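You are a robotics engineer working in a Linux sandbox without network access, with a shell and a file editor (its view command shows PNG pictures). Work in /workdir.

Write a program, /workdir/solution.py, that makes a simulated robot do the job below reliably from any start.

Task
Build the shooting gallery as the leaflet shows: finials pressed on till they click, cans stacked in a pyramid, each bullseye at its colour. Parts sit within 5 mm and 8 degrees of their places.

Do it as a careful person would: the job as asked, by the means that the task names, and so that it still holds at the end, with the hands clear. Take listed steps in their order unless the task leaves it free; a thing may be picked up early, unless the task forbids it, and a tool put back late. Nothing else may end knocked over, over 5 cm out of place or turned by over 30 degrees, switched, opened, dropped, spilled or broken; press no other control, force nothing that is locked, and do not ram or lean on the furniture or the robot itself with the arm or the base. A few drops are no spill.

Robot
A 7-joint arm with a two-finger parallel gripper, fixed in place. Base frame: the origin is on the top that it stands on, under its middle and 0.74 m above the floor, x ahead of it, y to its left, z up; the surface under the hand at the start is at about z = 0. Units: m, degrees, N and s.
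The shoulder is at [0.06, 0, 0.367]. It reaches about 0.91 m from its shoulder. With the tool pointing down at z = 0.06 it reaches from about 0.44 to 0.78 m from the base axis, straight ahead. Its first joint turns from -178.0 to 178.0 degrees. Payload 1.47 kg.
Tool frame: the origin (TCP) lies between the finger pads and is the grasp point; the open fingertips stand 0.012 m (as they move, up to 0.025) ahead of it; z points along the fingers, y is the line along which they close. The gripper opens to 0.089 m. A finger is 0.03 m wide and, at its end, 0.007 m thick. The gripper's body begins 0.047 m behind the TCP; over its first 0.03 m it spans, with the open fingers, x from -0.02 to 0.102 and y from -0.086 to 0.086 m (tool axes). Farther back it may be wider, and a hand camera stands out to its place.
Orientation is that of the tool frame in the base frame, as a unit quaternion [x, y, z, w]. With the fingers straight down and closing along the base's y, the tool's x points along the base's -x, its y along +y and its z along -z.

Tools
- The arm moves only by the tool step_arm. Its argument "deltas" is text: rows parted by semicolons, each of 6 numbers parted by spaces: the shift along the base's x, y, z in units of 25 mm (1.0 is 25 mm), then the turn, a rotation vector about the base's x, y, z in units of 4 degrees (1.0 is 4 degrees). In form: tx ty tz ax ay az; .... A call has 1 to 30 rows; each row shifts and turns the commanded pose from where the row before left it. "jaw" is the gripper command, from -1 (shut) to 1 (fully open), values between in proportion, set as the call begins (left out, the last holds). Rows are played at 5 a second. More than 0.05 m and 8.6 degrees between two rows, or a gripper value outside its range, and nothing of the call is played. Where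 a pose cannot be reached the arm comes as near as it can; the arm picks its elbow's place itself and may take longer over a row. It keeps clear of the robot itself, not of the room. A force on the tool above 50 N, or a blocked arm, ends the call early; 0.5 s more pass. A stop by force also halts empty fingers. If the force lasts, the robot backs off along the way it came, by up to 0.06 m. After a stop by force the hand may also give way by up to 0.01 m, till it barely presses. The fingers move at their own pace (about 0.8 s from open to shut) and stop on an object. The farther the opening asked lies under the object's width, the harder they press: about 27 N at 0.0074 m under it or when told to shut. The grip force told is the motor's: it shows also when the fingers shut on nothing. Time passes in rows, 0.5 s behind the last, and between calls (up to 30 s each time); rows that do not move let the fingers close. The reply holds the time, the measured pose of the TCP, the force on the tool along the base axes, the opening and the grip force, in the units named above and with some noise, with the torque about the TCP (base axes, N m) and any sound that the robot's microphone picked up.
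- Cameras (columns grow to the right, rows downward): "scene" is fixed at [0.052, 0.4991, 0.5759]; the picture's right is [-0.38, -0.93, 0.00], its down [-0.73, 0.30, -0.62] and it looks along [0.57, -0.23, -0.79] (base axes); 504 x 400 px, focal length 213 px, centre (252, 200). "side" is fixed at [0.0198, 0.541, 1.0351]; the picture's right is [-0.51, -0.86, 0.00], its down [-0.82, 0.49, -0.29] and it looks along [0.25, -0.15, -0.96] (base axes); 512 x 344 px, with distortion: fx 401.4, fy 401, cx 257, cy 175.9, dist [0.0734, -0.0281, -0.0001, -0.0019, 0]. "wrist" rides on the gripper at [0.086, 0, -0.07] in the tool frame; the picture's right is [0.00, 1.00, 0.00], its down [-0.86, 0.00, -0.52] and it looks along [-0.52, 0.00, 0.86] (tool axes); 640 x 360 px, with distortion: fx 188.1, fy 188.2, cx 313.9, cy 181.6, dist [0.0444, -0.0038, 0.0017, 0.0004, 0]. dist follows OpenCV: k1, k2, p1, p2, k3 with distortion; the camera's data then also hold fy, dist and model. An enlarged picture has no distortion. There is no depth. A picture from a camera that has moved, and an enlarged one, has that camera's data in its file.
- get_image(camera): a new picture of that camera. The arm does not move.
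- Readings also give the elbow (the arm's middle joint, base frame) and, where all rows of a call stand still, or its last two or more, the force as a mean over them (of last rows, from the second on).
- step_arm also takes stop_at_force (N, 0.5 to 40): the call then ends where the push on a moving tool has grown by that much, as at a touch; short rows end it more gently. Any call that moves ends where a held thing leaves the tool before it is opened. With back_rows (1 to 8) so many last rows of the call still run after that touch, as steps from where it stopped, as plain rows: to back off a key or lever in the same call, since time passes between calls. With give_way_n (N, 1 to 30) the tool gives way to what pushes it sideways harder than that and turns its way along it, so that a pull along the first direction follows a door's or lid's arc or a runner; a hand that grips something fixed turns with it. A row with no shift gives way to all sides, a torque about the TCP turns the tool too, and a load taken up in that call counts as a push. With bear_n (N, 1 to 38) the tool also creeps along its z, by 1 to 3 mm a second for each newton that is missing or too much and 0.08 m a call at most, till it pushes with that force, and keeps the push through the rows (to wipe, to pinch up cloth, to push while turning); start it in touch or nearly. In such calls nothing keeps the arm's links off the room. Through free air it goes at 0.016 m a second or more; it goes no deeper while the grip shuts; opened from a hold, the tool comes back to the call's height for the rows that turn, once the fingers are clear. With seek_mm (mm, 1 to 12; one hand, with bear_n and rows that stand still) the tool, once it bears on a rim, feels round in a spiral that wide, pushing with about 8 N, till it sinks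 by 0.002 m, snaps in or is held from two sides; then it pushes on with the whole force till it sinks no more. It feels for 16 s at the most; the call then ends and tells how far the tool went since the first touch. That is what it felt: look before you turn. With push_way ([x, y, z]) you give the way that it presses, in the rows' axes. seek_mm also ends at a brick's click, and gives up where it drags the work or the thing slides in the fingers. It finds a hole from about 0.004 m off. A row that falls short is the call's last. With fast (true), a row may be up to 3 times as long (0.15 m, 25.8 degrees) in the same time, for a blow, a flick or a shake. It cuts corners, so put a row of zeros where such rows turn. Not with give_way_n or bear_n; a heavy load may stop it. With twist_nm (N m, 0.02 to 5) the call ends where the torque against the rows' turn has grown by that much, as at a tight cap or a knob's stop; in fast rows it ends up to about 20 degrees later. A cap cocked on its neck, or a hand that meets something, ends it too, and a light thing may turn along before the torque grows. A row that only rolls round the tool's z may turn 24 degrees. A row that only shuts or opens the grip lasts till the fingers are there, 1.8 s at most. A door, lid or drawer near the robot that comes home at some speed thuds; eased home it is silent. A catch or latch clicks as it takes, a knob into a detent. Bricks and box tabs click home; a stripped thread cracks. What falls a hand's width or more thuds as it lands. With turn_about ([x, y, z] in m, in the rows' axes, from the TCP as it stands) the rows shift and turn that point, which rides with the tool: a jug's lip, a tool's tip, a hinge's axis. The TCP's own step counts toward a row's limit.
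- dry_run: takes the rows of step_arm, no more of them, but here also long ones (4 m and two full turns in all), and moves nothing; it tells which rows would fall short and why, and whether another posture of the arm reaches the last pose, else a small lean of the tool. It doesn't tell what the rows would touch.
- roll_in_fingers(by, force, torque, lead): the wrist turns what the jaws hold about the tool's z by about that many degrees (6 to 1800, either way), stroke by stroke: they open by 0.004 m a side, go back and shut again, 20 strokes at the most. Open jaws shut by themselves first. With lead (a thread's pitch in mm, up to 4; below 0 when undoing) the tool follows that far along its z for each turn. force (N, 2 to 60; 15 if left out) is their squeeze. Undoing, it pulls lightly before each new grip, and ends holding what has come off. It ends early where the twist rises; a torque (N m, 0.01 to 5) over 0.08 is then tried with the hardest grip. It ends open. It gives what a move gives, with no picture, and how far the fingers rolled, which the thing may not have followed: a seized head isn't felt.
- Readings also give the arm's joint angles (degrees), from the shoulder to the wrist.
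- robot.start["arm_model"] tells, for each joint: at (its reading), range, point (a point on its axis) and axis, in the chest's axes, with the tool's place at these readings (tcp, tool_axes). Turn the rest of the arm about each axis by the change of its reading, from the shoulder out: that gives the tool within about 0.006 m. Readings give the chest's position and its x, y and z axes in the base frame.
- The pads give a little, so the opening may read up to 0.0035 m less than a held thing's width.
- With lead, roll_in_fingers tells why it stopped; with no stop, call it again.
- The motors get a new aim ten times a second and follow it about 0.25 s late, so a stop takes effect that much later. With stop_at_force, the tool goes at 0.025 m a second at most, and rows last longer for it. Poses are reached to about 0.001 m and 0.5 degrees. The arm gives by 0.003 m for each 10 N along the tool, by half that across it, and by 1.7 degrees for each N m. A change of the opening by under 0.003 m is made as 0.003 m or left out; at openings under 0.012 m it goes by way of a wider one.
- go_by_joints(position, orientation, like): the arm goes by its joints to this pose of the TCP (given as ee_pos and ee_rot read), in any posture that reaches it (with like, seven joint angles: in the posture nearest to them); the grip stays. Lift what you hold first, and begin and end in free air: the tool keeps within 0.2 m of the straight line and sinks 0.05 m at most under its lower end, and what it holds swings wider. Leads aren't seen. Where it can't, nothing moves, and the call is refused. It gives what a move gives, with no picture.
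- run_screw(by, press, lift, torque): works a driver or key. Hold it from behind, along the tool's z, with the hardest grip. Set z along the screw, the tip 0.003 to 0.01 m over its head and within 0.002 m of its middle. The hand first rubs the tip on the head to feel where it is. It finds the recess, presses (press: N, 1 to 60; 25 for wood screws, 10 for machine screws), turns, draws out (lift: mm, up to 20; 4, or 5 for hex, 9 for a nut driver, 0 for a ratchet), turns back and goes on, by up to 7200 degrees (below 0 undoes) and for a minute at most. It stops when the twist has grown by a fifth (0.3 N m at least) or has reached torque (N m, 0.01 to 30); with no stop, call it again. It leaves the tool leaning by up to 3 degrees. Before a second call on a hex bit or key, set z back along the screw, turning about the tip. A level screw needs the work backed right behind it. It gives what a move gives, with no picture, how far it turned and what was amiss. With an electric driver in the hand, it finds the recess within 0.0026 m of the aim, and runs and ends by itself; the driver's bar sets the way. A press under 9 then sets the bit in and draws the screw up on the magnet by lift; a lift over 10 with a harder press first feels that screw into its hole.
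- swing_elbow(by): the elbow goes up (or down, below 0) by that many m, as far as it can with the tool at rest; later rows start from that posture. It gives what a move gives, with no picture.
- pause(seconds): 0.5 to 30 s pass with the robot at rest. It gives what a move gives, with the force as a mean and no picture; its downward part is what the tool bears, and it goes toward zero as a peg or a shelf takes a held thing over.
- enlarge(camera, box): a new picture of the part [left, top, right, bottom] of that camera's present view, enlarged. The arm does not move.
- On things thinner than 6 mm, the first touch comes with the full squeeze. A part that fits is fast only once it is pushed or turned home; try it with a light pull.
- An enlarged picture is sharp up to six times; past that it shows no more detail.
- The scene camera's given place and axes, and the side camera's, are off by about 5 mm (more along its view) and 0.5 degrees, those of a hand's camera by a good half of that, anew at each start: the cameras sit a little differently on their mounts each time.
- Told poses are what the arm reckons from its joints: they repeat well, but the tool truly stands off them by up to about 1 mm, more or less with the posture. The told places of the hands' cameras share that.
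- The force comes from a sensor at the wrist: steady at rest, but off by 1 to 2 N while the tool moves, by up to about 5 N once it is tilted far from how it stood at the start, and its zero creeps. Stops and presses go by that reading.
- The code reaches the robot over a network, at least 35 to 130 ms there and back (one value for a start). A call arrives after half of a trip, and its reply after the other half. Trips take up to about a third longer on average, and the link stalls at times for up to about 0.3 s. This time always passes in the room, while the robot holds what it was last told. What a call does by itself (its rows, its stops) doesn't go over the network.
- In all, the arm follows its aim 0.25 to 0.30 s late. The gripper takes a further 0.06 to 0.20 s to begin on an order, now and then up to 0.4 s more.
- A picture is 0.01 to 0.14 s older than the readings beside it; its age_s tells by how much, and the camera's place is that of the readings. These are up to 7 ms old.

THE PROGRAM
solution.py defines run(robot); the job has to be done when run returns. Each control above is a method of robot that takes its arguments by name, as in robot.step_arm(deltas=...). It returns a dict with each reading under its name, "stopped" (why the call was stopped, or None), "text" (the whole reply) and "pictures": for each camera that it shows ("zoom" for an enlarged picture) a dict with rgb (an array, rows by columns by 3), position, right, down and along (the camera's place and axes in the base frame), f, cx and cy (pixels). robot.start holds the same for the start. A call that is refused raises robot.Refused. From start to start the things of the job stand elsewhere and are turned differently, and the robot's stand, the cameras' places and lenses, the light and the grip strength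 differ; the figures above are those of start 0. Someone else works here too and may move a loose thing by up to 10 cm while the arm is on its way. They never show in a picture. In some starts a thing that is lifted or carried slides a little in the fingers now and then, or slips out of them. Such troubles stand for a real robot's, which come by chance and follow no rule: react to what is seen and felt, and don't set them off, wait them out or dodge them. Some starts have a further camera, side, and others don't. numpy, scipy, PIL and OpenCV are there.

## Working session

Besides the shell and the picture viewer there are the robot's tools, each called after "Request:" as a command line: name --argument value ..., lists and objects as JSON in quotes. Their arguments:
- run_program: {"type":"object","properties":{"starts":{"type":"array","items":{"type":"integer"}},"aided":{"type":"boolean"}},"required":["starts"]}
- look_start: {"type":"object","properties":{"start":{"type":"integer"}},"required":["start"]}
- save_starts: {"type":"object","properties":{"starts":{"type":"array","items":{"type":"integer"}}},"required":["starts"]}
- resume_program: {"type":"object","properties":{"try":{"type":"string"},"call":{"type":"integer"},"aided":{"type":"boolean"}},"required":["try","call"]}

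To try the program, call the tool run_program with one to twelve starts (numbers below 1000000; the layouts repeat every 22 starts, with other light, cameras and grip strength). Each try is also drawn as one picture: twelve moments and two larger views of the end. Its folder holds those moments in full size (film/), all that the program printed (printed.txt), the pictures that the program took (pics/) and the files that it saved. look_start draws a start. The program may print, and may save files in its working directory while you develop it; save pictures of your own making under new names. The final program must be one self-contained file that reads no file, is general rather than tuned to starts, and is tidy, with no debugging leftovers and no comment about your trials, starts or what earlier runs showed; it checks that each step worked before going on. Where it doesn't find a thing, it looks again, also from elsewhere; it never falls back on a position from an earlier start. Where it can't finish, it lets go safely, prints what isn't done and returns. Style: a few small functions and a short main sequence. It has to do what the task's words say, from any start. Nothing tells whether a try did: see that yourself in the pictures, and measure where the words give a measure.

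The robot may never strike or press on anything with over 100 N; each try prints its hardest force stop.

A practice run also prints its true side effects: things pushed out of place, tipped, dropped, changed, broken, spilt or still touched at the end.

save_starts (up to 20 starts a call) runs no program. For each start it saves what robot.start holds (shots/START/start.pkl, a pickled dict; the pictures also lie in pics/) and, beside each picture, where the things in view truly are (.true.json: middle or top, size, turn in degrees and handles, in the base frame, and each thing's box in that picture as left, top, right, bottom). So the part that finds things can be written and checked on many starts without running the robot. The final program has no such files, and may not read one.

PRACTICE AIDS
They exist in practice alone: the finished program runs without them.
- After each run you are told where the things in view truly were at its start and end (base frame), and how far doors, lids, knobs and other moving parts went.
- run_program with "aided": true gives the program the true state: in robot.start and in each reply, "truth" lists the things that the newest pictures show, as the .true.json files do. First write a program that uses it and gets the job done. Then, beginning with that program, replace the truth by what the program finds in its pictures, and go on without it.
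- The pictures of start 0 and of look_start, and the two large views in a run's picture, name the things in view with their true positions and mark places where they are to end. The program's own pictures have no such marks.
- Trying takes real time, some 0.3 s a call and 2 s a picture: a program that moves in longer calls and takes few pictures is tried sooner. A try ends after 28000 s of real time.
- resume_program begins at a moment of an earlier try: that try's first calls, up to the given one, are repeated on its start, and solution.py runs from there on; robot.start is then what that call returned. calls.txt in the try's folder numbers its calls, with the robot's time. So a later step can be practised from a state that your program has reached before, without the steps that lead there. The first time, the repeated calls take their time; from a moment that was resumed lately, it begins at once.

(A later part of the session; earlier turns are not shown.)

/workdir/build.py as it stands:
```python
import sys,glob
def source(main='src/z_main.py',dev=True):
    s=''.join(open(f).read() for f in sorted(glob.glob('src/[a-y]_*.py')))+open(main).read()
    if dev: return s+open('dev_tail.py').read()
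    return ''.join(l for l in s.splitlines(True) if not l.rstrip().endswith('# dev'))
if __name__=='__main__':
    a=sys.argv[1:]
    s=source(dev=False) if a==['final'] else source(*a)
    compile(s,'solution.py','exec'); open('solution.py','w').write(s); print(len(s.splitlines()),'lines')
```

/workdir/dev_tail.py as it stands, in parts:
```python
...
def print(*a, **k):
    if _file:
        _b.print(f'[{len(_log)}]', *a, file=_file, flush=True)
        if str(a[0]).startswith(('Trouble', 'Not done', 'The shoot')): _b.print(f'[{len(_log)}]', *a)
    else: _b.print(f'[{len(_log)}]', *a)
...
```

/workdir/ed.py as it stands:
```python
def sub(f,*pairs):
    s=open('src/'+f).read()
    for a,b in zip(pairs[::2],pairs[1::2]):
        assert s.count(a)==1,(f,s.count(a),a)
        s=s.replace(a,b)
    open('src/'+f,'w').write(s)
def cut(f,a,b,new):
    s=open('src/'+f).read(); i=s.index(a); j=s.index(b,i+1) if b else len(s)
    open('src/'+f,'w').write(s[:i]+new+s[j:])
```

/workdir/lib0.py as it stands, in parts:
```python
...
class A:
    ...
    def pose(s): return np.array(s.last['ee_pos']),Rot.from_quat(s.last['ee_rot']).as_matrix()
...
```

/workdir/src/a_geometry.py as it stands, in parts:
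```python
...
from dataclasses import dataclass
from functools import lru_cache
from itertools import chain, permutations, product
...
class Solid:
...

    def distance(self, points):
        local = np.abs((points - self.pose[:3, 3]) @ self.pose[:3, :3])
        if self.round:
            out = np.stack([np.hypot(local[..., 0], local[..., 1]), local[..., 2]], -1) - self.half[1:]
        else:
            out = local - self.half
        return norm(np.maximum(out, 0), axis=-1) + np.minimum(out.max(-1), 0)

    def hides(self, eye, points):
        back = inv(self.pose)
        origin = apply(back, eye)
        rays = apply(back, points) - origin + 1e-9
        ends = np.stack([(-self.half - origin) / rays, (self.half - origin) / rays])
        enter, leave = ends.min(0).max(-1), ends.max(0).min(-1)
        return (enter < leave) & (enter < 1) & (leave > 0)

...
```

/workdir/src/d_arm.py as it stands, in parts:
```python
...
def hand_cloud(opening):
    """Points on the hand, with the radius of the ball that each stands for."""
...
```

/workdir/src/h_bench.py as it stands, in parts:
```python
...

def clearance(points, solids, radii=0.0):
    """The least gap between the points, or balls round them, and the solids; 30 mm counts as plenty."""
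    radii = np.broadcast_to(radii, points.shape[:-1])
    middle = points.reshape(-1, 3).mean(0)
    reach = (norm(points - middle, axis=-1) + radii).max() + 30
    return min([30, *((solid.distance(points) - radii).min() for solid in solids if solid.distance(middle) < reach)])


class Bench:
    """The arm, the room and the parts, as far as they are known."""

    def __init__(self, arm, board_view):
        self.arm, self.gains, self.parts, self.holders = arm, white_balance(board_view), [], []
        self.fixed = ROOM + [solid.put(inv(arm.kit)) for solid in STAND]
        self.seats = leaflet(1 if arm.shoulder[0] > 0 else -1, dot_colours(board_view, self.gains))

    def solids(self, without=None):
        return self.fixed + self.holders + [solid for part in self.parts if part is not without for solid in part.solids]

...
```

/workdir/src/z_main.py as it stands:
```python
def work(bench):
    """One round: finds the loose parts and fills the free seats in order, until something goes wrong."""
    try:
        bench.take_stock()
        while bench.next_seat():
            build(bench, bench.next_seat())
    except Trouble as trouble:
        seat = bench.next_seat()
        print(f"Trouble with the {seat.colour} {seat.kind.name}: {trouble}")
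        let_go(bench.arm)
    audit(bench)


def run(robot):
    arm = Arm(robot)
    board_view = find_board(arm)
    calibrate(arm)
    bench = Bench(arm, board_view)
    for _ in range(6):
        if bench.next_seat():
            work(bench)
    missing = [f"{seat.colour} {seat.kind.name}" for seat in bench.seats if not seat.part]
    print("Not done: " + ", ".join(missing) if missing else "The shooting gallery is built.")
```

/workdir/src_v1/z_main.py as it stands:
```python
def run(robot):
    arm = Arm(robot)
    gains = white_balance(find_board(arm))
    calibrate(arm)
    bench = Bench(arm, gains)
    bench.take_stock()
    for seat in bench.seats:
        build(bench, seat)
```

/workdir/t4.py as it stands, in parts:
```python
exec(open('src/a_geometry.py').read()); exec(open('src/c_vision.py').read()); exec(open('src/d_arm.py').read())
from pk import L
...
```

```bash
cd /workdir; python3 - <<'EOF'
from ed import *
cut('a_geometry.py','    def distance(self, points):','    def hides(','''    def distance(self, points):
        x, y, z = np.abs(np.tensordot(self.pose[:3, :3].T, points - self.pose[:3, 3], (1, -1)))
        sides = [np.hypot(x, y)] if self.round else [x, y]
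        out = np.array([length - half for length, half in zip([*sides, z], self.half[self.round:])])
        return np.sqrt((np.maximum(out, 0) ** 2).sum(0)) + np.minimum(out.max(0), 0)

    @cached_property
    def bounds(self):
        extent = np.abs(self.pose[:3, :3]) @ self.half
        return self.pose[:3, 3] - extent, self.pose[:3, 3] + extent

''')
sub('a_geometry.py','from functools import lru_cache','from functools import cached_property, lru_cache')
cut('h_bench.py','def clearance(','class Bench','''def clearance(points, solids, radii=0.0):
    """The least gap between the points, or balls round them, and the solids; 30 mm counts as plenty."""
    lows, highs = np.array([solid.bounds for solid in solids]).transpose(1, 0, 2)
    apart = np.maximum(lows - (points.T + radii).max(1), (points.T - radii).min(1) - highs).max(1)
    gap = 30
    for number in np.argsort(apart):
        if apart[number] < gap:
            gap = min(gap, (solids[number].distance(points) - radii).min())
    return gap


''')
EOF
python3 -m cProfile -s tottime t7.py 5 | cut -c1-200 | head -45; python3 -c "
from dv import *; print(len(hand_cloud(30)[0]))"
```

```text
start 5 [-263.04 -244.7   356.  ]
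post wood r 0 c0.0 grip [  0.   0. 100.] | pick yaw 90 tilt 0 roll 0 st 384 sw -8 gap 30 | place seat yaw 90 tilt 0 sw -26 gap 30 0.0s
post wood r 0 c0.1 grip [  0.   0. 100.] | pick yaw 0 tilt 0 roll 0 st 607 sw 39 gap 30 | place seat yaw 0 tilt 0 sw 38 gap 30 0.0s
slat green r 0 c0.7 grip [20.  0. 18.] | pick yaw 0 tilt 10 roll 0 st 442 sw 57 gap 14.8 | place seat yaw 0 tilt 10 sw 52 gap 13.1 0.1s
slat teal r 0 c0.6 grip [20.  0. 17.] | pick yaw 90 tilt 5 roll 0 st 285 sw 15 gap 15.9 | place seat yaw 0 tilt 5 sw 49 gap 16.0 0.1s
slat blue r 0 c0.5 grip [20.  0. 15.] | pick yaw 0 tilt 0 roll 0 st 501 sw 55 gap 18.6 | place seat yaw 0 tilt 0 sw 47 gap 16.0 0.1s
beam red r 0 c1.6 grip [-70.   0.   4.] | pick yaw 90 tilt 5 roll 0 st 628 sw -73 gap 7.6 | place seat yaw 0 tilt 5 sw 60 gap 14.0 0.1s
finial white r 1 c3.4 grip [-0.  2.  3.] | pick yaw 110 tilt 45 roll 0 st 346 sw -16 gap 30 | place [-240.   70.    9.] yaw 100 tilt 45 sw -9 gap 12.3 0.5s
finial white r 0 c0.9 grip [-4.  5.  7.] | pick yaw 90 tilt 15 roll 0 st 401 sw -3 gap 14.1 | place seat yaw 130 tilt 15 sw -54 gap 5.8 1.1s
finial white r 1 c4.4 grip [2. 1. 3.] | pick yaw 111 tilt 45 roll 0 st 633 sw -86 gap 4.0 | place [-20. 130.   9.] yaw 20 tilt 45 sw 26 gap 10.7 0.3s
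finial white r 0 c0.8 grip [5. 4. 7.] | pick yaw 40 tilt 15 roll 0 st 527 sw 15 gap 13.3 | place seat yaw 40 tilt 15 sw -2 gap 5.8 1.1s
can orange r 0 c0.4 grip [0. 6. 5.] | pick yaw 30 tilt 5 roll 0 st 511 sw -3 gap 20.4 | place seat yaw 90 tilt 5 sw -46 gap 8.3 0.5s
can orange r 0 c1.7 grip [ 5. -3. 13.] | pick yaw -40 tilt 40 roll 0 st 647 sw 57 gap 23.0 | place seat yaw -30 tilt 40 sw 50 gap 6.8 3.0s
can orange r 0 c1.7 grip [ 5. -3. 13.] | pick yaw 80 tilt 40 roll 0 st 619 sw -45 gap 17.1 | place seat yaw -30 tilt 40 sw 49 gap 6.8 2.3s
can orange r 0 c0.8 grip [-0. -6.  6.] | pick yaw 20 tilt 10 roll 0 st 510 sw -3 gap 30 | place seat yaw 90 tilt 10 sw -53 gap 5.4 1.0s
can orange r 0 c2.3 grip [ 5. -3. 12.] | pick yaw 107 tilt 35 roll 0 st 649 sw -68 gap 17.4 | place seat yaw -30 tilt 35 sw 51 gap 3.6 2.0s
can orange r 0 c0.8 grip [0. 0. 3.] | pick yaw 31 tilt 0 roll 0 st 646 sw -1 gap 23.0 | place seat yaw 0 tilt 0 sw 43 gap 4.2 0.9s
bullseye yellow r 0 c4.8 grip [-0.  0. 49.] | pick yaw -2 tilt 30 roll -4 st 243 sw 60 gap 18.1 | place seat yaw 0 tilt 30 sw 32 gap 3.2 0.1s
bullseye red r 0 c1.5 grip [ 0.  0. 47.] | pick yaw 0 tilt 20 roll 0 st 288 sw 97 gap 9.7 | place seat yaw 0 tilt 20 sw 54 gap 16.1 0.0s
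bullseye blue r 0 c0.5 grip [-0.  0. 44.] | pick yaw 180 tilt 10 roll 0 st 290 sw -78 gap 29.5 | place seat yaw 0 tilt 10 sw 30 gap 8.5 0.0s
bullseye green r 0 c1.0 grip [-0.  0. 49.] | pick yaw 0 tilt 30 roll 0 st 276 sw 43 gap 13.3 | place seat yaw 0 tilt 30 sw 22 gap 28.7 0.0s
         9100218 function calls (9083245 primitive calls) in 13.865 seconds

   Ordered by: internal time

   ncalls  tottime  percall  cumtime  percall filename:lineno(function)
   316856    2.767    0.000    2.767    0.000 {method 'reduce' of 'numpy.ufunc' objects}
    79088    2.449    0.000    4.374    0.000 <string>:94(distance)
   219655    1.063    0.000    1.138    0.000 <string>:59(apply)
    25938    0.924    0.000    8.345    0.000 <string>:944(clearance)
    79088    0.835    0.000    1.339    0.000 numeric.py:1002(tensordot)
   103454    0.497    0.000    1.118    0.000 _linalg.py:557(inv)
   112470    0.401    0.000    0.401    0.000 {built-in method numpy.array}
      765    0.229    0.000    0.816    0.001 <string>:1155(releases)
    29010    0.216    0.000    2.718    0.000 <string>:1114(reach_cost)
   109678    0.183    0.000    0.250    0.000 _twodim_base_impl.py:176(eye)
   316352    0.170    0.000    0.242    0.000 {built-in method math.prod}
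    60351    0.158    0.000    0.444    0.000 <string>:67(tilt)
    73379    0.157    0.000    0.276    0.000 _linalg.py:2623(norm)
    60351    0.125    0.000    0.125    0.000 _methods.py:98(_clip)
    58140    0.122    0.000    0.122    0.000 <string>:63(heading)
   554806    0.118    0.000    0.118    0.000 {built-in method numpy.asarray}
    58784    0.111    0.000    1.399    0.000 <string>:630(stretch)
    11644    0.110    0.000    8.914    0.001 <string>:1123(room_cost)
   108906    0.109    0.000    0.356    0.000 <string>:31(at)
1312
```

```bash
cd /workdir; python3 build.py
```

```text
1488 lines
```

Request:
run_program --starts '[0,4,5,7,8,9]'

```text
start 0: the program ran to its end; ended at 874 s after 475 calls; force stops 0; side effects: none; picture: runs/013_start0/film.png
truly, at the start (base frame, m): grooved post middle [0.423, 0.605, 0.086], turned -90.0 degrees; grooved post middle [0.423, 0.185, 0.086], turned 90.0 degrees; green back slat middle [0.41, 0.395, 0.029], turned -90.0 degrees; teal back slat middle [0.313, 0.73, 0.029], turned 0.0 degrees; blue back slat middle [0.45, 0.395, 0.029], turned -90.0 degrees; red roof beam middle [0.313, 0.06, 0.017], turned 0.0 degrees; yellow bullseye middle [0.223, 0.67, 0.043], turned -90.0 degrees; red bullseye middle [0.323, 0.598, 0.043], turned -90.0 degrees; blue bullseye middle [0.323, 0.67, 0.043], turned -90.0 degrees; green bullseye middle [0.223, 0.598, 0.043], turned -90.0 degrees; orange toy can middle [0.334, 0.203, 0.025], turned -13.0 degrees; orange toy can middle [0.342, 0.104, 0.025], turned -89.0 degrees; orange toy can middle [0.258, 0.217, 0.025], turned 163.0 degrees; orange toy can middle [0.278, 0.126, 0.025], turned -90.0 degrees; orange toy can middle [0.208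, 0.192, 0.025], turned -90.0 degrees; orange toy can middle [0.208, 0.126, 0.025], turned -90.0 degrees
truly, at the end (base frame, m): grooved post middle [0.342, 0.515, 0.089], turned -90.0 degrees; grooved post middle [0.342, 0.275, 0.089], turned 90.0 degrees; green back slat middle [0.342, 0.395, 0.047], turned -90.0 degrees; teal back slat middle [0.342, 0.396, 0.083], turned -90.0 degrees; blue back slat middle [0.342, 0.396, 0.119], turned -90.0 degrees; red roof beam middle [0.342, 0.394, 0.145], turned 90.0 degrees; yellow bullseye middle [0.236, 0.486, 0.046], turned -90.0 degrees; red bullseye middle [0.236, 0.426, 0.046], turned -90.0 degrees; blue bullseye middle [0.236, 0.365, 0.046], turned -90.0 degrees; green bullseye middle [0.236, 0.305, 0.046], turned -90.0 degrees; orange toy can middle [0.287, 0.397, 0.061], turned 137.0 degrees; orange toy can middle [0.285, 0.396, 0.117], turned -110.0 degrees; orange toy can middle [0.285, 0.368, 0.061], turned -127.0 degrees; orange toy can middle [0.286, 0.381, 0.089], turned -121.0 degrees; orange toy can middle [0.286, 0.424, 0.061], turned 40.0 degrees; orange toy can middle [0.286, 0.41, 0.089], turned -1.0 degrees
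[286] Trouble with the orange can: it is not where it should be
[475] The shooting gallery is built.
calls 475 pictures 126 real s 1261

start 4: the simulator could not run this start; take another

start 5: the program ran to its end; ended at 1317 s after 603 calls; force stops 0; side effects: none; picture: runs/013_start5/film.png
truly, at the start (base frame, m): grooved post middle [0.366, 0.232, 0.086], turned -45.0 degrees; grooved post middle [0.663, -0.065, 0.086], turned 135.0 degrees; green back slat middle [0.506, 0.074, 0.029], turned -45.0 degrees; teal back slat middle [0.2, 0.243, 0.029], turned 45.0 degrees; blue back slat middle [0.534, 0.103, 0.029], turned -45.0 degrees; red roof beam middle [0.674, -0.231, 0.017], turned 45.0 degrees; yellow bullseye middle [0.179, 0.136, 0.043], turned -45.0 degrees; red bullseye middle [0.301, 0.156, 0.043], turned -45.0 degrees; blue bullseye middle [0.25, 0.207, 0.043], turned -45.0 degrees; green bullseye middle [0.23, 0.086, 0.043], turned -45.0 degrees; orange toy can middle [0.605, -0.113, 0.025], turned -45.0 degrees; orange toy can middle [0.68, -0.163, 0.025], turned -4.0 degrees; orange toy can middle [0.556, -0.163, 0.025], turned -45.0 degrees; orange toy can middle [0.618, -0.209, 0.025], turned 122.0 degrees; orange toy can middle [0.506, -0.212, 0.025], turned -45.0 degrees; orange toy can middle [0.553, -0.259, 0.025], turned -45.0 degrees
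truly, at the end (base frame, m): grooved post middle [0.373, 0.111, 0.089], turned -45.0 degrees; grooved post middle [0.543, -0.059, 0.089], turned 135.0 degrees; green back slat middle [0.458, 0.025, 0.047], turned -45.0 degrees; teal back slat middle [0.458, 0.026, 0.083], turned -45.0 degrees; blue back slat middle [0.457, 0.026, 0.119], turned -45.0 degrees; red roof beam middle [0.458, 0.026, 0.145], turned -45.0 degrees; yellow bullseye middle [0.179, 0.136, 0.043], turned -45.0 degrees; red bullseye middle [0.301, 0.156, 0.043], turned -45.0 degrees; blue bullseye middle [0.25, 0.207, 0.043], turned -45.0 degrees; green bullseye middle [0.23, 0.086, 0.043], turned -45.0 degrees; orange toy can middle [0.605, -0.113, 0.025], turned -45.0 degrees; orange toy can middle [0.68, -0.163, 0.025], turned -4.0 degrees; orange toy can middle [0.556, -0.164, 0.025], turned -46.0 degrees; orange toy can middle [0.618, -0.209, 0.025], turned 122.0 degrees; orange toy can middle [0.506, -0.212, 0.025], turned -45.0 degrees; orange toy can middle [0.553, -0.259, 0.025], turned -45.0 degrees
[286] Trouble with the white finial: there is no way to grip it
[336] Trouble with the white finial: there is no way to grip it
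[460] Trouble with the orange can: it cannot be made out in the hand
[500] Trouble with the orange can: it cannot be made out in the hand
[550] Trouble with the orange can: it cannot be made out in the hand
[600] Trouble with the orange can: it cannot be made out in the hand
[603] Not done: orange can, orange can, orange can, orange can, orange can, orange can, yellow bullseye, red bullseye, blue bullseye, green bullseye
calls 603 pictures 203 real s 1596

start 7: the simulator could not run this start; take another

start 8: the program did not end by itself; ended at 51 s after 40 calls; force stops 0; side effects: none; picture: runs/013_start8/film.png
truly, at the start (base frame, m): grooved post middle [0.727, 0.129, 0.086], turned -135.0 degrees; grooved post middle [0.43, -0.168, 0.086], turned 45.0 degrees; green back slat middle [0.569, -0.011, 0.029], turned -135.0 degrees; teal back slat middle [0.738, 0.295, 0.029], turned -45.0 degrees; blue back slat middle [0.597, -0.039, 0.029], turned -135.0 degrees; red roof beam middle [0.264, -0.179, 0.017], turned -45.0 degrees; yellow bullseye middle [0.632, 0.316, 0.043], turned -135.0 degrees; red bullseye middle [0.651, 0.194, 0.043], turned -135.0 degrees; blue bullseye middle [0.702, 0.245, 0.043], turned -135.0 degrees; green bullseye middle [0.581, 0.265, 0.043], turned -135.0 degrees; orange toy can middle [0.455, -0.115, 0.025], turned 148.0 degrees; orange toy can middle [0.354, -0.106, 0.025], turned -58.0 degrees; orange toy can middle [0.325, -0.031, 0.025], turned 42.0 degrees; orange toy can middle [0.301, -0.132, 0.025], turned -131.0 degrees; orange toy can middle [0.283, -0.011, 0.025], turned -135.0 degrees; orange toy can middle [0.236, -0.058, 0.025], turned -135.0 degrees
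truly, at the end (base frame, m): grooved post middle [0.727, 0.129, 0.086], turned -135.0 degrees; grooved post middle [0.43, -0.168, 0.086], turned 45.0 degrees; green back slat middle [0.569, -0.011, 0.029], turned -135.0 degrees; teal back slat middle [0.738, 0.295, 0.029], turned -45.0 degrees; blue back slat middle [0.597, -0.039, 0.029], turned -135.0 degrees; red roof beam middle [0.264, -0.179, 0.017], turned -45.0 degrees; yellow bullseye middle [0.632, 0.316, 0.043], turned -135.0 degrees; red bullseye middle [0.651, 0.194, 0.043], turned -135.0 degrees; blue bullseye middle [0.702, 0.245, 0.043], turned -135.0 degrees; green bullseye middle [0.581, 0.265, 0.043], turned -135.0 degrees; orange toy can middle [0.455, -0.115, 0.025], turned 148.0 degrees; orange toy can middle [0.354, -0.106, 0.025], turned -58.0 degrees; orange toy can middle [0.325, -0.031, 0.025], turned 42.0 degrees; orange toy can middle [0.301, -0.132, 0.025], turned -131.0 degrees; orange toy can middle [0.283, -0.011, 0.025], turned -135.0 degrees; orange toy can middle [0.236, -0.058, 0.025], turned -135.0 degrees

start 9: the program ran to its end; ended at 877 s after 385 calls; force stops 0; side effects: none; picture: runs/013_start9/film.png
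truly, at the start (base frame, m): grooved post middle [0.366, 0.232, 0.086], turned -45.0 degrees; grooved post middle [0.663, -0.065, 0.086], turned 135.0 degrees; green back slat middle [0.506, 0.074, 0.029], turned -45.0 degrees; teal back slat middle [0.2, 0.243, 0.029], turned 45.0 degrees; blue back slat middle [0.534, 0.103, 0.029], turned -45.0 degrees; red roof beam middle [0.674, -0.231, 0.017], turned 45.0 degrees; yellow bullseye middle [0.179, 0.136, 0.043], turned -45.0 degrees; red bullseye middle [0.301, 0.156, 0.043], turned -45.0 degrees; blue bullseye middle [0.25, 0.207, 0.043], turned -45.0 degrees; green bullseye middle [0.23, 0.086, 0.043], turned -45.0 degrees; orange toy can middle [0.615, -0.117, 0.025], turned -101.0 degrees; orange toy can middle [0.65, -0.175, 0.025], turned -82.0 degrees; orange toy can middle [0.556, -0.163, 0.025], turned -45.0 degrees; orange toy can middle [0.602, -0.209, 0.025], turned -45.0 degrees; orange toy can middle [0.506, -0.212, 0.025], turned -45.0 degrees; orange toy can middle [0.553, -0.259, 0.025], turned -45.0 degrees
truly, at the end (base frame, m): grooved post middle [0.373, 0.111, 0.089], turned -45.0 degrees; grooved post middle [0.543, -0.059, 0.089], turned 135.0 degrees; green back slat middle [0.458, 0.026, 0.047], turned -45.0 degrees; teal back slat middle [0.458, 0.026, 0.083], turned -45.0 degrees; blue back slat middle [0.458, 0.026, 0.119], turned -45.0 degrees; red roof beam middle [0.458, 0.026, 0.145], turned -45.0 degrees; yellow bullseye middle [0.179, 0.136, 0.043], turned -45.0 degrees; red bullseye middle [0.301, 0.156, 0.043], turned -45.0 degrees; blue bullseye middle [0.25, 0.207, 0.043], turned -45.0 degrees; green bullseye middle [0.23, 0.086, 0.043], turned -45.0 degrees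; orange toy can middle [0.615, -0.117, 0.025], turned -101.0 degrees; orange toy can middle [0.65, -0.175, 0.025], turned -82.0 degrees; orange toy can middle [0.556, -0.163, 0.025], turned -45.0 degrees; orange toy can middle [0.602, -0.209, 0.025], turned -45.0 degrees; orange toy can middle [0.506, -0.212, 0.025], turned -45.0 degrees; orange toy can middle [0.553, -0.259, 0.025], turned -45.0 degrees
[177] Trouble with the white finial: the jaws did not close on it
[240] Trouble with the white finial: there is no free way for the hand
[272] Trouble with the white finial: there is no way to grip it
[314] Trouble with the white finial: the jaws did not close on it
[352] Trouble with the white finial: there is no way to grip it
[384] Trouble with the white finial: there is no way to grip it
[385] Not done: white finial, orange can, orange can, orange can, orange can, orange can, orange can, yellow bullseye, red bullseye, blue bullseye, green bullseye
calls 385 pictures 164 real s 1421
```

```bash
cd /workdir; ls runs/013*; tail -5 runs/013_start8/log.txt runs/013_start8/printed.txt | cut -c1-250; dmesg 2>/dev/null | tail -5; cat /sys/fs/cgroup/memory.max /sys/fs/cgroup/memory.events 2>/dev/null
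```

```text
runs/013_start0:
calls.pkl
calls.txt
film
film.png
log.txt
o0044.jpg
o0050.jpg
o0054.jpg
o0062.jpg
o0066.jpg
o0072.jpg
o0073.jpg
o0081.jpg
o0086.jpg
o0087.jpg
o0096.jpg
o0097.jpg
o0105.jpg
o0106.jpg
o0110.jpg
o0111.jpg
o0121.jpg
o0122.jpg
o0127.jpg
o0128.jpg
o0132.jpg
o0133.jpg
o0140.jpg
o0141.jpg
o0146.jpg
o0147.jpg
o0151.jpg
o0152.jpg
o0162.jpg
o0163.jpg
o0171.jpg
o0172.jpg
o0175.jpg
o0184.jpg
o0194.jpg
o0198.jpg
o0206.jpg
o0214.jpg
o0218.jpg
o0226.jpg
o0232.jpg
o0237.jpg
o0247.jpg
o0252.jpg
o0257.jpg
o0265.jpg
o0271.jpg
o0275.jpg
o0281.jpg
o0286.jpg
o0291.jpg
o0292.jpg
o0293.jpg
o0322.jpg
o0331.jpg
o0339.jpg
o0343.jpg
o0353.jpg
o0358.jpg
o0362.jpg
o0369.jpg
o0377.jpg
o0381.jpg
o0390.jpg
o0398.jpg
o0402.jpg
o0409.jpg
o0413.jpg
o0418.jpg
o0426.jpg
o0430.jpg
o0439.jpg
o0447.jpg
o0451.jpg
o0457.jpg
o0463.jpg
o0466.jpg
o0467.jpg
o0468.jpg
o0469.jpg
o0470.jpg
o0471.jpg
o0472.jpg
o0473.jpg
o0474.jpg
o0475.jpg
pics
printed.txt
solution.py
survey.pkl

runs/013_start4:
log.txt
o0044.jpg
o0053.jpg
o0057.jpg
o0064.jpg
o0071.jpg
o0076.jpg
o0080.jpg
o0087.jpg
o0091.jpg
o0097.jpg
o0104.jpg
o0109.jpg
o0110.jpg
o0119.jpg
o0120.jpg
o0125.jpg
o0126.jpg
o0131.jpg
o0132.jpg
o0142.jpg
o0143.jpg
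o0151.jpg
o0152.jpg
o0156.jpg
o0157.jpg
o0166.jpg
o0167.jpg
o0175.jpg
o0176.jpg
o0180.jpg
o0181.jpg
o0187.jpg
o0188.jpg
o0196.jpg
o0197.jpg
o0201.jpg
o0202.jpg
o0205.jpg
o0206.jpg
o0215.jpg
o0216.jpg
o0224.jpg
o0225.jpg
o0228.jpg
o0232.jpg
o0242.jpg
pics
printed.txt
solution.py
survey.pkl

runs/013_start5:
calls.pkl
calls.txt
film
film.png
log.txt
o0045.jpg
o0046.jpg
o0047.jpg
o0051.jpg
o0060.jpg
o0068.jpg
o0072.jpg
o0081.jpg
o0089.jpg
o0093.jpg
o0094.jpg
o0103.jpg
o0104.jpg
o0112.jpg
o0113.jpg
o0117.jpg
o0118.jpg
o0124.jpg
o0125.jpg
o0132.jpg
o0133.jpg
o0137.jpg
o0138.jpg
o0147.jpg
o0148.jpg
o0154.jpg
o0155.jpg
o0159.jpg
o0160.jpg
o0169.jpg
o0170.jpg
o0177.jpg
o0178.jpg
o0182.jpg
o0183.jpg
o0189.jpg
o0190.jpg
o0196.jpg
o0197.jpg
o0201.jpg
o0202.jpg
o0211.jpg
o0212.jpg
o0219.jpg
o0220.jpg
o0224.jpg
o0225.jpg
o0234.jpg
o0235.jpg
o0240.jpg
o0241.jpg
o0245.jpg
o0246.jpg
o0252.jpg
o0253.jpg
o0260.jpg
o0261.jpg
o0265.jpg
o0272.jpg
o0282.jpg
o0286.jpg
o0318.jpg
o0319.jpg
o0320.jpg
o0324.jpg
o0325.jpg
o0326.jpg
o0331.jpg
o0336.jpg
o0368.jpg
o0369.jpg
o0370.jpg
o0374.jpg
o0375.jpg
o0376.jpg
o0381.jpg
o0386.jpg
o0395.jpg
o0403.jpg
o0408.jpg
o0418.jpg
o0426.jpg
o0430.jpg
o0439.jpg
o0448.jpg
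o0452.jpg
o0458.jpg
o0492.jpg
o0498.jpg
o0533.jpg
o0534.jpg
o0535.jpg
o0539.jpg
o0548.jpg
o0583.jpg
o0584.jpg
o0585.jpg
o0589.jpg
o0598.jpg
pics
printed.txt
solution.py
survey.pkl

runs/013_start7:
log.txt
o0044.jpg
o0053.jpg
o0060.jpg
o0068.jpg
o0072.jpg
o0080.jpg
o0085.jpg
o0090.jpg
o0091.jpg
o0100.jpg
o0101.jpg
o0106.jpg
o0107.jpg
o0111.jpg
o0112.jpg
o0119.jpg
o0120.jpg
o0128.jpg
o0129.jpg
o0133.jpg
o0134.jpg
o0143.jpg
o0144.jpg
o0150.jpg
o0151.jpg
o0155.jpg
o0156.jpg
o0166.jpg
o0167.jpg
o0173.jpg
o0174.jpg
o0177.jpg
o0183.jpg
o0190.jpg
o0197.jpg
o0204.jpg
o0211.jpg
o0218.jpg
pics
printed.txt
solution.py
survey.pkl

runs/013_start8:
calls.txt
film
film.png
log.txt
pics
printed.txt
solution.py
survey.pkl

runs/013_start9:
calls.pkl
calls.txt
film
film.png
log.txt
o0045.jpg
o0046.jpg
o0047.jpg
o0051.jpg
o0058.jpg
o0059.jpg
o0066.jpg
o0070.jpg
o0076.jpg
o0084.jpg
o0088.jpg
o0089.jpg
o0098.jpg
o0099.jpg
o0105.jpg
o0106.jpg
o0110.jpg
o0111.jpg
o0120.jpg
o0121.jpg
o0126.jpg
o0127.jpg
o0131.jpg
o0132.jpg
o0139.jpg
o0140.jpg
o0145.jpg
o0146.jpg
o0151.jpg
o0152.jpg
o0161.jpg
o0162.jpg
o0170.jpg
o0171.jpg
o0174.jpg
o0209.jpg
o0210.jpg
o0211.jpg
o0215.jpg
o0216.jpg
o0217.jpg
o0221.jpg
o0224.jpg
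o0232.jpg
o0239.jpg
o0270.jpg
o0271.jpg
o0272.jpg
o0301.jpg
o0302.jpg
o0303.jpg
o0307.jpg
o0310.jpg
o0346.jpg
o0347.jpg
o0348.jpg
o0352.jpg
o0382.jpg
o0383.jpg
o0384.jpg
pics
printed.txt
solution.py
survey.pkltail: option used in invalid context -- 5
```

```bash
cd /workdir; cut -c1-220 runs/013_start0/log.txt | grep -v 'travel\|lined up\|closed\|lifted'
```

```text
[3]   ! swing_elbow {'out of reach, approached as far as the arm can': 'row 1'}
[4] board scene [ 9. -9.  0.  0.  0. -2.] [ 8.99 -7.55  3.83 -0.    0.   -2.76] 0.9193548387096774
[7] sighting [-1.53  3.44 -1.35 -0.28  0.27 -0.02] 1.0
[8] sighting [-4.45  0.26  2.69  0.13 -0.06  0.39] 0.8591549295774648
[11] sighting [-0.24 -0.75 -1.11  0.14  0.18 -0.  ] 0.9932203389830508
[12] sighting [-3.6   0.38  2.7  -0.03 -0.03  0.08] 0.9014084507042254
[15] sighting [-4.38 -1.18 -1.57  0.01 -0.2  -0.03] 1.0
[16] sighting [-3.56  0.36  2.73 -0.08 -0.04  0.03] 0.971830985915493
[16] calibrated [ 1.03 -5.    0.66 -0.27 -0.26  0.12 -2.46  0.88 -4.21 -0.25] rms 0.09133392032610364 kit [287.8  395.09  10.62  -0.     0.   -90.01]
[40] find beam red 0.88 rest 0 [335.  26.  -1.  -0.   0.  90.]  rivals 0
[40] find slat blue 0.87 rest 0 [  0. 162.   0.  -0.  -0.   0.]  rivals 0
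[40] find slat green 0.81 rest 0 [ -0. 122.  -0.   0.   0.   0.]  rivals 0
[40] find slat teal 0.83 rest 0 [-335.   25.    1.    0.    0.   90.] 1:0.31 rivals 0
[40] find post wood 0.83 rest 0 [-210.  135.   -0.   -0.    0.    0.] 0:0.83 0:0.83 0:0.72 rivals 1
[40] find post wood 0.80 rest 0 [ 210.  135.   -0.   -0.    0. -180.] 0:0.80 0:0.80 0:0.70 rivals 1
[40] find bullseye blue 0.69 rest 0 [-274.   35.    0.   -0.   -0.   -1.]  rivals 0
[40] find bullseye green 0.74 rest 0 [-203.  -65.   -0.   -0.   -0.    0.]  rivals 0
[40] find bullseye red 0.69 rest 0 [-203.   35.    0.    0.   -0.    0.]  rivals 0
[40] find bullseye yellow 0.66 rest 0 [-275.  -65.    0.    0.   -0.   -1.] 2:0.37 2:0.29 rivals 0
[40] find can orange 0.91 rest 0 [178. -30.   1.   0.  -0.   0.] 1:0.31 1:0.30 1:0.29 rivals 0
[40] find can orange 0.93 rest 0 [291.  54.   0.  -0.  -0.  -0.] 1:0.31 1:0.29 1:0.26 rivals 0
[40] find can orange 0.92 rest 0 [269. -10.   0.  -0.  -0.   0.] 1:0.36 1:0.32 1:0.31 rivals 0
[40] find can orange 0.94 rest 0 [192.  46.   0.  -0.  -0.   0.] 1:0.30 1:0.29 1:0.28 rivals 0
[40] find can orange 0.95 rest 0 [269. -80.   0.  -0.  -0.  -0.] 1:0.41 1:0.39 1:0.29 rivals 0
[40] find can orange 0.94 rest 0 [203. -80.   1.  -0.  -0.  -0.] 1:0.38 1:0.32 1:0.32 rivals 0
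[40] find finial white 0.93 rest 0 [-246.   95.    0.    0.    0.    0.] 1:0.67 1:0.66 1:0.63 rivals 4
[40] find finial white 0.93 rest 0 [228.  89.   0.  -0.   0.   0.] 1:0.59 1:0.56 1:0.55 rivals 0
[40] plan post wood rest 0 cost 0.4 grip [ -0.    0.  102.5  15.7  -0.  179.3] pick [-210.  135.  102.] yaw -180 tilt 10 roll 0 666 seat
[44] sight post [ 0.1   0.23 -0.48 -0.   -0.   -0.04] 0.91 [np.float64(0.66)]
[50] in hand [-1.17 -0.42 -0.89 -0.15  0.08  0.03] 0.91 0.91
[50] site [0.51 0.54 0.01] 0.72
[52] lowered [-0.36  0.08 10.37  0.07 -0.09  0.03] [0.1, 0.6, -0.3] [0.03, 0.03, 0.0] 27.9 True
[54] in hand [-1.06  0.34  0.22  0.14  0.56 -0.06] 0.89 0.89
[54] site [0.78 0.71 0.02] 0.68
[59] lowered [ 0.01  0.14 -2.08  0.08 -0.01 -0.02] [-1.1, -2.0, 5.7] [-0.15, 0.24, 0.02] 27.9 False
[62] sight post [ 0.26 -0.09 -1.96 -0.02 -0.17  0.06] 0.7 []
[62] RESULT post wood [ 1.03  0.61 -1.94 -0.02 -0.17  0.06]
[62] plan post wood rest 0 cost 0.1 grip [  0.   0. 100.  -0.  -0. -90.] pick [210. 135. 100.] yaw 90 tilt 0 roll 0 408 seat
[66] sight post [ 0.19 -0.25 -0.61  0.    0.   -0.15] 0.9 [np.float64(0.78)]
[73] in hand [-0.61 -0.15 -0.53 -0.05 -0.21  0.08] 0.92 0.92
[73] site [ 0.32 -0.12  0.01] 0.8
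[78] lowered [-0.8  -0.2  -1.39 -0.37 -0.05 -0.14] [-0.3, -0.2, 0.9] [-0.03, 0.03, 0.0] 24.0 True
[81] sight post [-0.02  0.01 -1.38 -0.    0.08  0.26] 0.83 []
[81] RESULT post wood [ 0.3  -0.11 -1.37 -0.    0.08  0.26]
[81] plan slat green rest 0 cost 0.7 grip [-20.1   0.   18.2  15.7  -0.  179.3] pick [-20. 122.  18.] yaw -180 tilt 10 roll 0 513 seat
[87] sight slat [ 0.44  0.44  0.18 -0.    0.   -0.04] 0.9 []
[97] in hand [ 0.   -0.01 -0.35 -0.01  1.41 -0.07] 0.88 0.88
[102] lowered [-0.46  0.31 -0.96 -0.07 -0.61  0.1 ] [0.3, -0.4, 0.4] [0.07, 0.04, 0.01] 6.0 True
[106] sight slat [-0.02  0.23 -0.18 -0.4  -0.36  0.11] 0.97 []
[106] RESULT slat green [-0.02  0.23 -0.18 -0.4  -0.36  0.11]
[106] plan slat teal rest 0 cost 5.8 grip [-29.8   0.   20.8 -31.3   0.  177.3] pick [-335.   -5.   23.] yaw -93 tilt 21 roll -7 715 seat
[111] sight slat [-0.24 -1.54 -0.11  0.   -0.   -0.04] 0.72 []
[122] in hand [-2.35 -0.14 -0.19  0.04  2.31 -0.03] 0.82 0.86
[124] lowered [-0.3   0.45  3.59  0.18 -0.63  0.16] [0.3, -0.1, 0.4] [-0.01, 0.0, 0.0] 6.0 True
[128] sight slat [-0.04  0.21  1.9  -0.3  -0.62  0.07] 0.98 []
[128] RESULT slat teal [-0.04  0.21  1.9  -0.3  -0.62  0.07]
[128] plan slat blue rest 0 cost 0.4 grip [-20.    0.   15.5   0.    0.  180. ] pick [-20. 162.  16.] yaw -180 tilt 0 roll 0 573 seat
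[133] sight slat [-1.2   0.41  0.05  0.    0.   -0.08] 0.96 []
[141] in hand [-0.13 -0.02 -0.69  0.01  0.13 -0.07] 0.88 0.89
[143] lowered [ 0.2   0.13 -0.3   0.07  0.11 -0.22] [0.1, 0.4, 0.6] [-0.08, 0.04, 0.0] 6.0 True
[147] sight slat [-0.01  0.1   1.28 -0.21 -0.93 -0.21] 0.98 []
[147] RESULT slat blue [-0.01  0.1   1.28 -0.21 -0.93 -0.21]
[147] plan beam red rest 0 cost 4.8 grip [ 80.   -0.    5.  -15.7   0.  179.3] pick [335. -54.   5.] yaw 90 tilt 10 roll -3 247 seat
[152] sight beam [-0.26 -3.8  -0.47  0.   -0.   -0.06] 0.82 []
[163] in hand [ 1.29  0.44  1.66  0.96 -0.46  0.3 ] 0.79 0.86
[168] lowered [-0.3   1.72  0.49  0.34  0.56 -0.22] [-0.1, -0.4, 0.0] [-0.02, -0.01, 0.04] 28.5 True
[172] sight beam [ 0.04  0.1  -0.77  0.01  0.07  0.05] 0.93 []
[172] RESULT beam red [ 0.04  0.1  -0.77  0.01  0.07  0.05]
[172] plan finial white rest 0 cost 1.3 grip [  0.   -6.    7.   11.8 -11.8  89.4] pick [-246.   89.    7.] yaw 90 tilt 15 roll 0 692 seat
[175] sight finial [ 0.67  0.79 -0.05 -0.    0.    0.  ] 0.97 [np.float64(0.38), np.float64(0.35), np.float64(0.41), np.float64(0.65)]
[184] in hand [-0.19 -0.03 -0.4   0.01  0.82 -0.01] 0.62 0.62
[184] site [ 0.11  0.5  -0.01] 0.8
[189] lowered [-0.5   0.73  0.85  0.05  0.27 -0.19] [1.2, -0.9, -0.2] [0.09, 0.15, 0.04] 20.7 True
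[190] pressed 10 [-2.28  1.07  0.28  0.39  0.74 -0.24] [0.8, -1.6, 8.4] 20.7 
[191]   ! step_arm {'heard': 'snap'}
[191] pressed 16 [-1.32  0.87 -5.47 -0.08 -0.03  0.34] [1.1, -1.7, 13.1] 20.7 snap
[194] sight finial [ 0.06  0.28  0.87 -1.13  0.02 -0.  ] 0.58 []
[194] plan finial white rest 0 cost 0.7 grip [  0.   0.   6.   0.   0. 130.] pick [228.  89.   6.] yaw 100 tilt 0 roll 0 366 seat
[198] sight finial [ 0.42  0.34 -0.09 -0.   -0.   -0.  ] 0.99 []
[206] in hand [-0.41 -0.01 -0.1  -0.04  0.86  0.  ] 0.89 0.89
[206] site [-1.11  0.88 -0.09] 0.88
[208] lowered [-0.12  0.57  0.97 -0.25  0.04 -0.22] [0.2, -0.4, 0.4] [0.02, 0.05, 0.02] 20.7 True
[209] pressed 10 [-1.    1.48  0.07 -0.08  0.23 -0.22] [0.3, -0.3, -0.4] 20.4 
[210] pressed 16 [-2.57  2.27 -1.63  0.35  0.39 -0.22] [-0.8, -2.0, 12.8] 20.1 
[211]   ! step_arm {'heard': 'snap'}
[211] pressed 24 [-1.98  1.95 -6.03  0.1   0.41  0.15] [-1.8, -3.0, 24.6] 20.1 snap
[214] sight finial [ 0.98 -0.55  0.24 -0.43 -0.39  0.01] 0.82 []
[214] plan can orange rest 0 cost 0.7 grip [   2.1    5.6    6.1    9.6    6.7 -109.7] pick [184. -30.   7.] yaw -180 tilt 10 roll 0 335 seat
[218] sight can [-0.33  0.26  0.11 -0.    0.    0.  ] 0.98 []
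[226] in hand [-1.04 -0.   -2.09 -0.11 -1.31 -0.02] 0.6 0.36
[229] lowered [-1.09  0.07 -1.13 -0.1   0.01  0.2 ] [0.7, -0.6, -0.8] [0.08, 0.07, 0.02] 25.2 True
[232] sight can [-1.56 -1.59  0.31 -0.    0.    0.  ] 0.72 []
[232] RESULT can orange [-1.56 -1.59  0.31 -0.    0.    0.  ]
[232] plan can orange rest 0 cost 2.1 grip [  -5.2   -3.    13.4   51.7   13.9 -142.1] pick [195.  51.  14.] yaw 60 tilt 40 roll 0 465 seat
[237] sight can [ 1.25  0.85 -0.05 -0.    0.   -0.  ] 0.98 []
[247] in hand [ 0.03  0.11 -0.33  0.27 -0.36  0.23] 0.86 0.87
[249] lowered [-0.67  0.47  0.05 -0.16 -0.05 -0.04] [1.2, -0.1, -2.3] [-0.18, 0.01, -0.09] 25.2 True
[252] sight can [-0.84  0.27 -0.06  0.   -0.    0.  ] 0.89 []
[252] RESULT can orange [-0.84  0.27 -0.06  0.   -0.    0.  ]
[252] plan can orange rest 0 cost 1.7 grip [  -5.2   -3.    13.4   51.7   13.9 -142.1] pick [204. -74.  14.] yaw 80 tilt 40 roll 0 387 seat
[257] sight can [ 1.03  1.05 -0.27 -0.    0.    0.  ] 0.99 []
[265] in hand [ 0.06 -0.04 -0.3  -0.2   0.   -0.18] 0.88 0.88
[268] lowered [-0.31  0.15 -0.11  0.12 -0.51 -0.  ] [0.9, -0.2, -1.9] [-0.16, 0.0, -0.07] 24.9 True
[271] sight can [-0.32  0.12 -0.06  0.   -0.    0.  ] 0.88 []
[271] RESULT can orange [-0.32  0.12 -0.06  0.   -0.    0.  ]
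[271] plan can orange rest 0 cost 1.1 grip [ 0.   3.   4.8 -3.9  3.9 89.9] pick [267.  -8.   5.] yaw 120 tilt 5 roll 0 290 seat
[275] sight can [ 0.51  0.9   0.42  0.    0.   -0.  ] 0.95 []
[281] in hand [-0.68 -0.14 -0.6  -0.02  1.06  0.01] 0.59 0.59
[283] lowered [-0.53  0.06  0.44 -0.3   0.19 -0.44] [-0.1, -0.4, 0.7] [0.02, -0.02, 0.01] 24.9 True
[286] sight can [0. 0. 0. 0. 0. 0.] 0.0 []
[286] Trouble with the orange can: it is not where it should be
[291] sight can [-0.06  0.74  0.12  0.    0.    0.  ] 0.79 []
[291] RESULT can orange [-1.61 -0.85  0.42 -0.    0.    0.  ]
[292] sight can [ 0.02  0.64  0.15  0.   -0.    0.  ] 0.77 []
[292] RESULT can orange [-0.82  0.92  0.09  0.   -0.    0.  ]
[293] sight can [0.41 0.56 0.31 0.   0.   0.  ] 0.76 []
[293] RESULT can orange [0.09 0.69 0.25 0.   0.   0.  ]
[318] find bullseye blue 0.65 rest 0 [-275.   35.    0.   -0.    0.   -0.]  rivals 0
[318] find bullseye green 0.78 rest 0 [-203.  -65.   -0.   -0.   -0.    0.] 2:0.34 2:0.29 rivals 0
[318] find bullseye red 0.70 rest 0 [-203.   35.    0.   -0.    0.    1.]  rivals 0
[318] find bullseye yellow 0.73 rest 0 [-275.  -65.    0.    0.    0.   -1.] 2:0.38 2:0.29 rivals 0
[318] find can orange 0.93 rest 0 [291.  54.  -0.  -0.  -0.   0.] 1:0.30 1:0.29 1:0.29 rivals 0
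[318] find can orange 0.94 rest 0 [269. -80.   0.  -0.  -0.   0.] 1:0.40 1:0.40 1:0.32 rivals 0
[318] find can orange 0.67 rest 0 [13. -2. 65. -0. -0.  0.]  rivals 0
[318] plan can orange rest 0 cost 1.3 grip [-0.  -6.   6.1  7.9 -7.9 89.8] pick [13. -8. 71.] yaw 90 tilt 10 roll 0 419 seat
[322] sight can [ 0.53  0.73  0.56  0.    0.   -0.  ] 0.64 []
[331] in hand [-0.73 -0.04 -0.97 -0.   -0.53 -0.01] 0.68 0.67
[336] lowered [ 0.06  0.75  0.01  0.05  0.02 -0.23] [0.9, -0.5, -0.1] [0.06, 0.05, 0.03] 24.9 True
[339] sight can [ 0.09  0.86  0.46  0.    0.   -0.  ] 0.61 []
[339] RESULT can orange [ 0.09  0.86  0.46  0.    0.   -0.  ]
[339] plan can orange rest 0 cost 2.3 grip [  -5.2   -3.    12.3   45.4   12.2 -143.9] pick [266. -75.  13.] yaw 120 tilt 35 roll 0 375 seat
[343] sight can [ 0.39  1.25  0.   -0.   -0.    0.  ] 0.98 []
[353] in hand [-0.28 -0.08 -0.06 -0.19 -0.06 -0.13] 0.99 0.99
[355] lowered [-0.29  0.78 -0.14 -0.05 -0.27  0.24] [0.8, -0.1, -1.5] [-0.15, -0.04, -0.01] 24.9 True
[358] sight can [-0.71  0.5   0.22  0.    0.    0.  ] 0.96 []
[358] RESULT can orange [-0.71  0.5   0.22  0.    0.    0.  ]
[358] plan can orange rest 0 cost 0.9 grip [ 0.   6.   6.1 -7.9  7.9 89.8] pick [289.  59.   6.] yaw 110 tilt 10 roll 0 363 seat
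[362] sight can [0.45 0.98 0.78 0.   0.   0.  ] 0.95 []
[369] in hand [ 0.79 -0.03  0.92 -0.15  0.9  -0.03] 0.8 0.81
[374] lowered [-0.23  0.54  1.36  0.27 -0.03  0.11] [-0.3, -0.3, 0.8] [0.02, -0.04, 0.03] 25.2 True
[377] sight can [-0.3  -0.79  0.08 -0.   -0.   -0.  ] 0.69 []
[377] RESULT can orange [-0.3  -0.79  0.08 -0.   -0.   -0.  ]
[377] plan bullseye yellow rest 0 cost 0.2 grip [  0.    0.   41.5   0.    0.  180. ] pick [-275.  -65.   42.] yaw 179 tilt 0 roll 0 691 seat
[381] sight bullseye [-0.01  0.31  0.25  0.   -0.    1.83] 0.85 []
[390] in hand [-1.71  0.05 -1.35 -0.02  0.9  -0.03] 0.67 0.68
[390] site [0.15 0.49 0.05] 0.84
[395] lowered [ 0.51  0.95 -1.15 -0.06  0.15 -0.02] [-0.2, -1.1, 0.3] [0.04, 0.02, 0.03] 6.0 True
[398] sight bullseye [-0.43 -0.14 -0.06 -0.57 -0.89 -0.09] 0.75 []
[398] RESULT bullseye yellow [-0.28  0.35 -0.01 -0.57 -0.89 -0.09]
[398] plan bullseye red rest 0 cost 0.7 grip [  0.1   0.   44.2 -15.7   0.  179.3] pick [-203.   35.   44.] yaw -179 tilt 10 roll 0 698 seat
[402] sight bullseye [-0.26  0.08  0.19 -0.    0.   -0.47] 0.92 []
[409] in hand [-1.61  0.02 -1.42 -0.    0.96 -0.03] 0.78 0.79
[409] site [-0.29  0.58 -0.  ] 0.9
[411] lowered [ 0.93  0.49 11.19  0.1  -0.12 -0.18] [0.2, -0.2, -0.4] [-0.02, 0.0, 0.01] 6.0 True
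[413] in hand [-0.21  0.08 -0.15  0.04  0.08 -0.02] 0.77 0.77
[413] site [-0.22  0.86  0.02] 0.89
[416] lowered [-0.11 -0.36 12.95 -0.01 -0.12 -0.38] [0.1, -0.8, 0.5] [-0.01, 0.01, 0.02] 6.0 True
[418] in hand [-0.16  0.02 -0.17 -0.07  0.   -0.12] 0.83 0.83
[418] site [-0.05  0.85  0.04] 0.9
[423] lowered [-0.19  0.13 -1.22  0.   -0.04 -0.49] [0.3, -0.9, 0.2] [-0.01, 0.0, 0.02] 6.0 True
[426] sight bullseye [-0.44 -0.12  0.9   0.15 -0.92  0.02] 0.91 []
[426] RESULT bullseye red [-0.49  0.73  0.94  0.15 -0.92  0.02]
[426] plan bullseye blue rest 0 cost 0.6 grip [ -0.2   0.   46.8  31.3  -0.  177.3] pick [-275.   35.   47.] yaw 180 tilt 20 roll 0 636 seat
[430] sight bullseye [-0.32  0.06  0.2   0.   -0.    0.36] 0.95 []
[439] in hand [ 2.37 -0.85 -0.87 -0.93 -2.97  0.36] 0.74 0.8
[439] site [0.14 0.5  0.08] 0.91
[444] lowered [-1.54  0.52 -0.41  0.45  0.37 -0.35] [0.8, -0.6, 1.2] [0.1, 0.07, 0.05] 6.0 True
[447] sight bullseye [ 0.22 -0.27 -1.46  0.22  0.55 -0.06] 0.93 []
[447] RESULT bullseye blue [ 0.37  0.23 -1.38  0.22  0.55 -0.06]
[447] plan bullseye green rest 0 cost 0.1 grip [  0.    0.   41.5   0.    0.  180. ] pick [-203.  -65.   41.] yaw -180 tilt 0 roll 0 621 seat
[451] sight bullseye [ 0.03  0.16  0.37  0.    0.   -0.14] 0.94 []
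[457] in hand [ 2.55  0.05 -0.54 -0.11 -3.47 -0.09] 0.76 0.76
[457] site [0.07 0.48 0.03] 0.86
[460] lowered [-1.8   0.08 -0.46  0.11  0.22  0.24] [0.2, 0.1, 1.2] [0.11, -0.01, 0.02] 6.0 True
[463] sight bullseye [-0.7   0.21  2.67  0.32 -1.45  0.03] 0.88 []
[463] RESULT bullseye green [-0.63  0.69  2.71  0.32 -1.45  0.03]
[466] sight can [-0.48  0.07  0.1   0.    0.   -0.  ] 0.74 []
[466] RESULT can orange [-2.09 -0.79  0.53 -0.    0.    0.  ]
[467] sight can [-1.2   0.35  0.01  0.    0.    0.  ] 0.85 []
[467] RESULT can orange [-2.02  1.27  0.09  0.   -0.    0.  ]
[468] sight can [-0.41  0.07  0.13  0.   -0.    0.  ] 0.8 []
[468] RESULT can orange [-0.33  0.75  0.38  0.   -0.    0.  ]
[469] sight can [-0.27 -0.85  0.16  0.    0.   -0.  ] 0.81 []
[469] RESULT can orange [-0.18  0.01  0.61  0.    0.   -0.  ]
[470] sight can [ 0.12  0.19  0.22  0.   -0.   -0.  ] 0.78 []
[470] RESULT can orange [-0.58  0.69  0.44  0.    0.    0.  ]
[471] sight can [-0.43 -0.5   0.46 -0.    0.   -0.  ] 0.9 []
[471] RESULT can orange [-0.74 -1.3   0.54 -0.    0.   -0.  ]
[472] sight bullseye [-0.05  0.81 -1.06  0.34  0.12 -0.14] 0.74 []
[472] RESULT bullseye yellow [-0.33  1.16 -1.07 -0.24 -0.77 -0.23]
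[473] sight bullseye [ 0.4   0.34 -2.36 -0.14  0.04 -0.07] 0.83 []
[473] RESULT bullseye red [-0.09  1.07 -1.42  0.01 -0.88 -0.06]
[474] sight bullseye [-0.54  0.3   0.09 -0.2  -0.1   0.11] 0.81 []
[474] RESULT bullseye blue [-0.17  0.52 -1.29  0.01  0.46  0.05]
[475] sight bullseye [ 0.64 -0.02 -3.84  0.01  1.85  0.1 ] 0.76 []
[475] RESULT bullseye green [ 0.01  0.67 -1.13  0.33  0.4   0.12]
[475] The shooting gallery is built.
```

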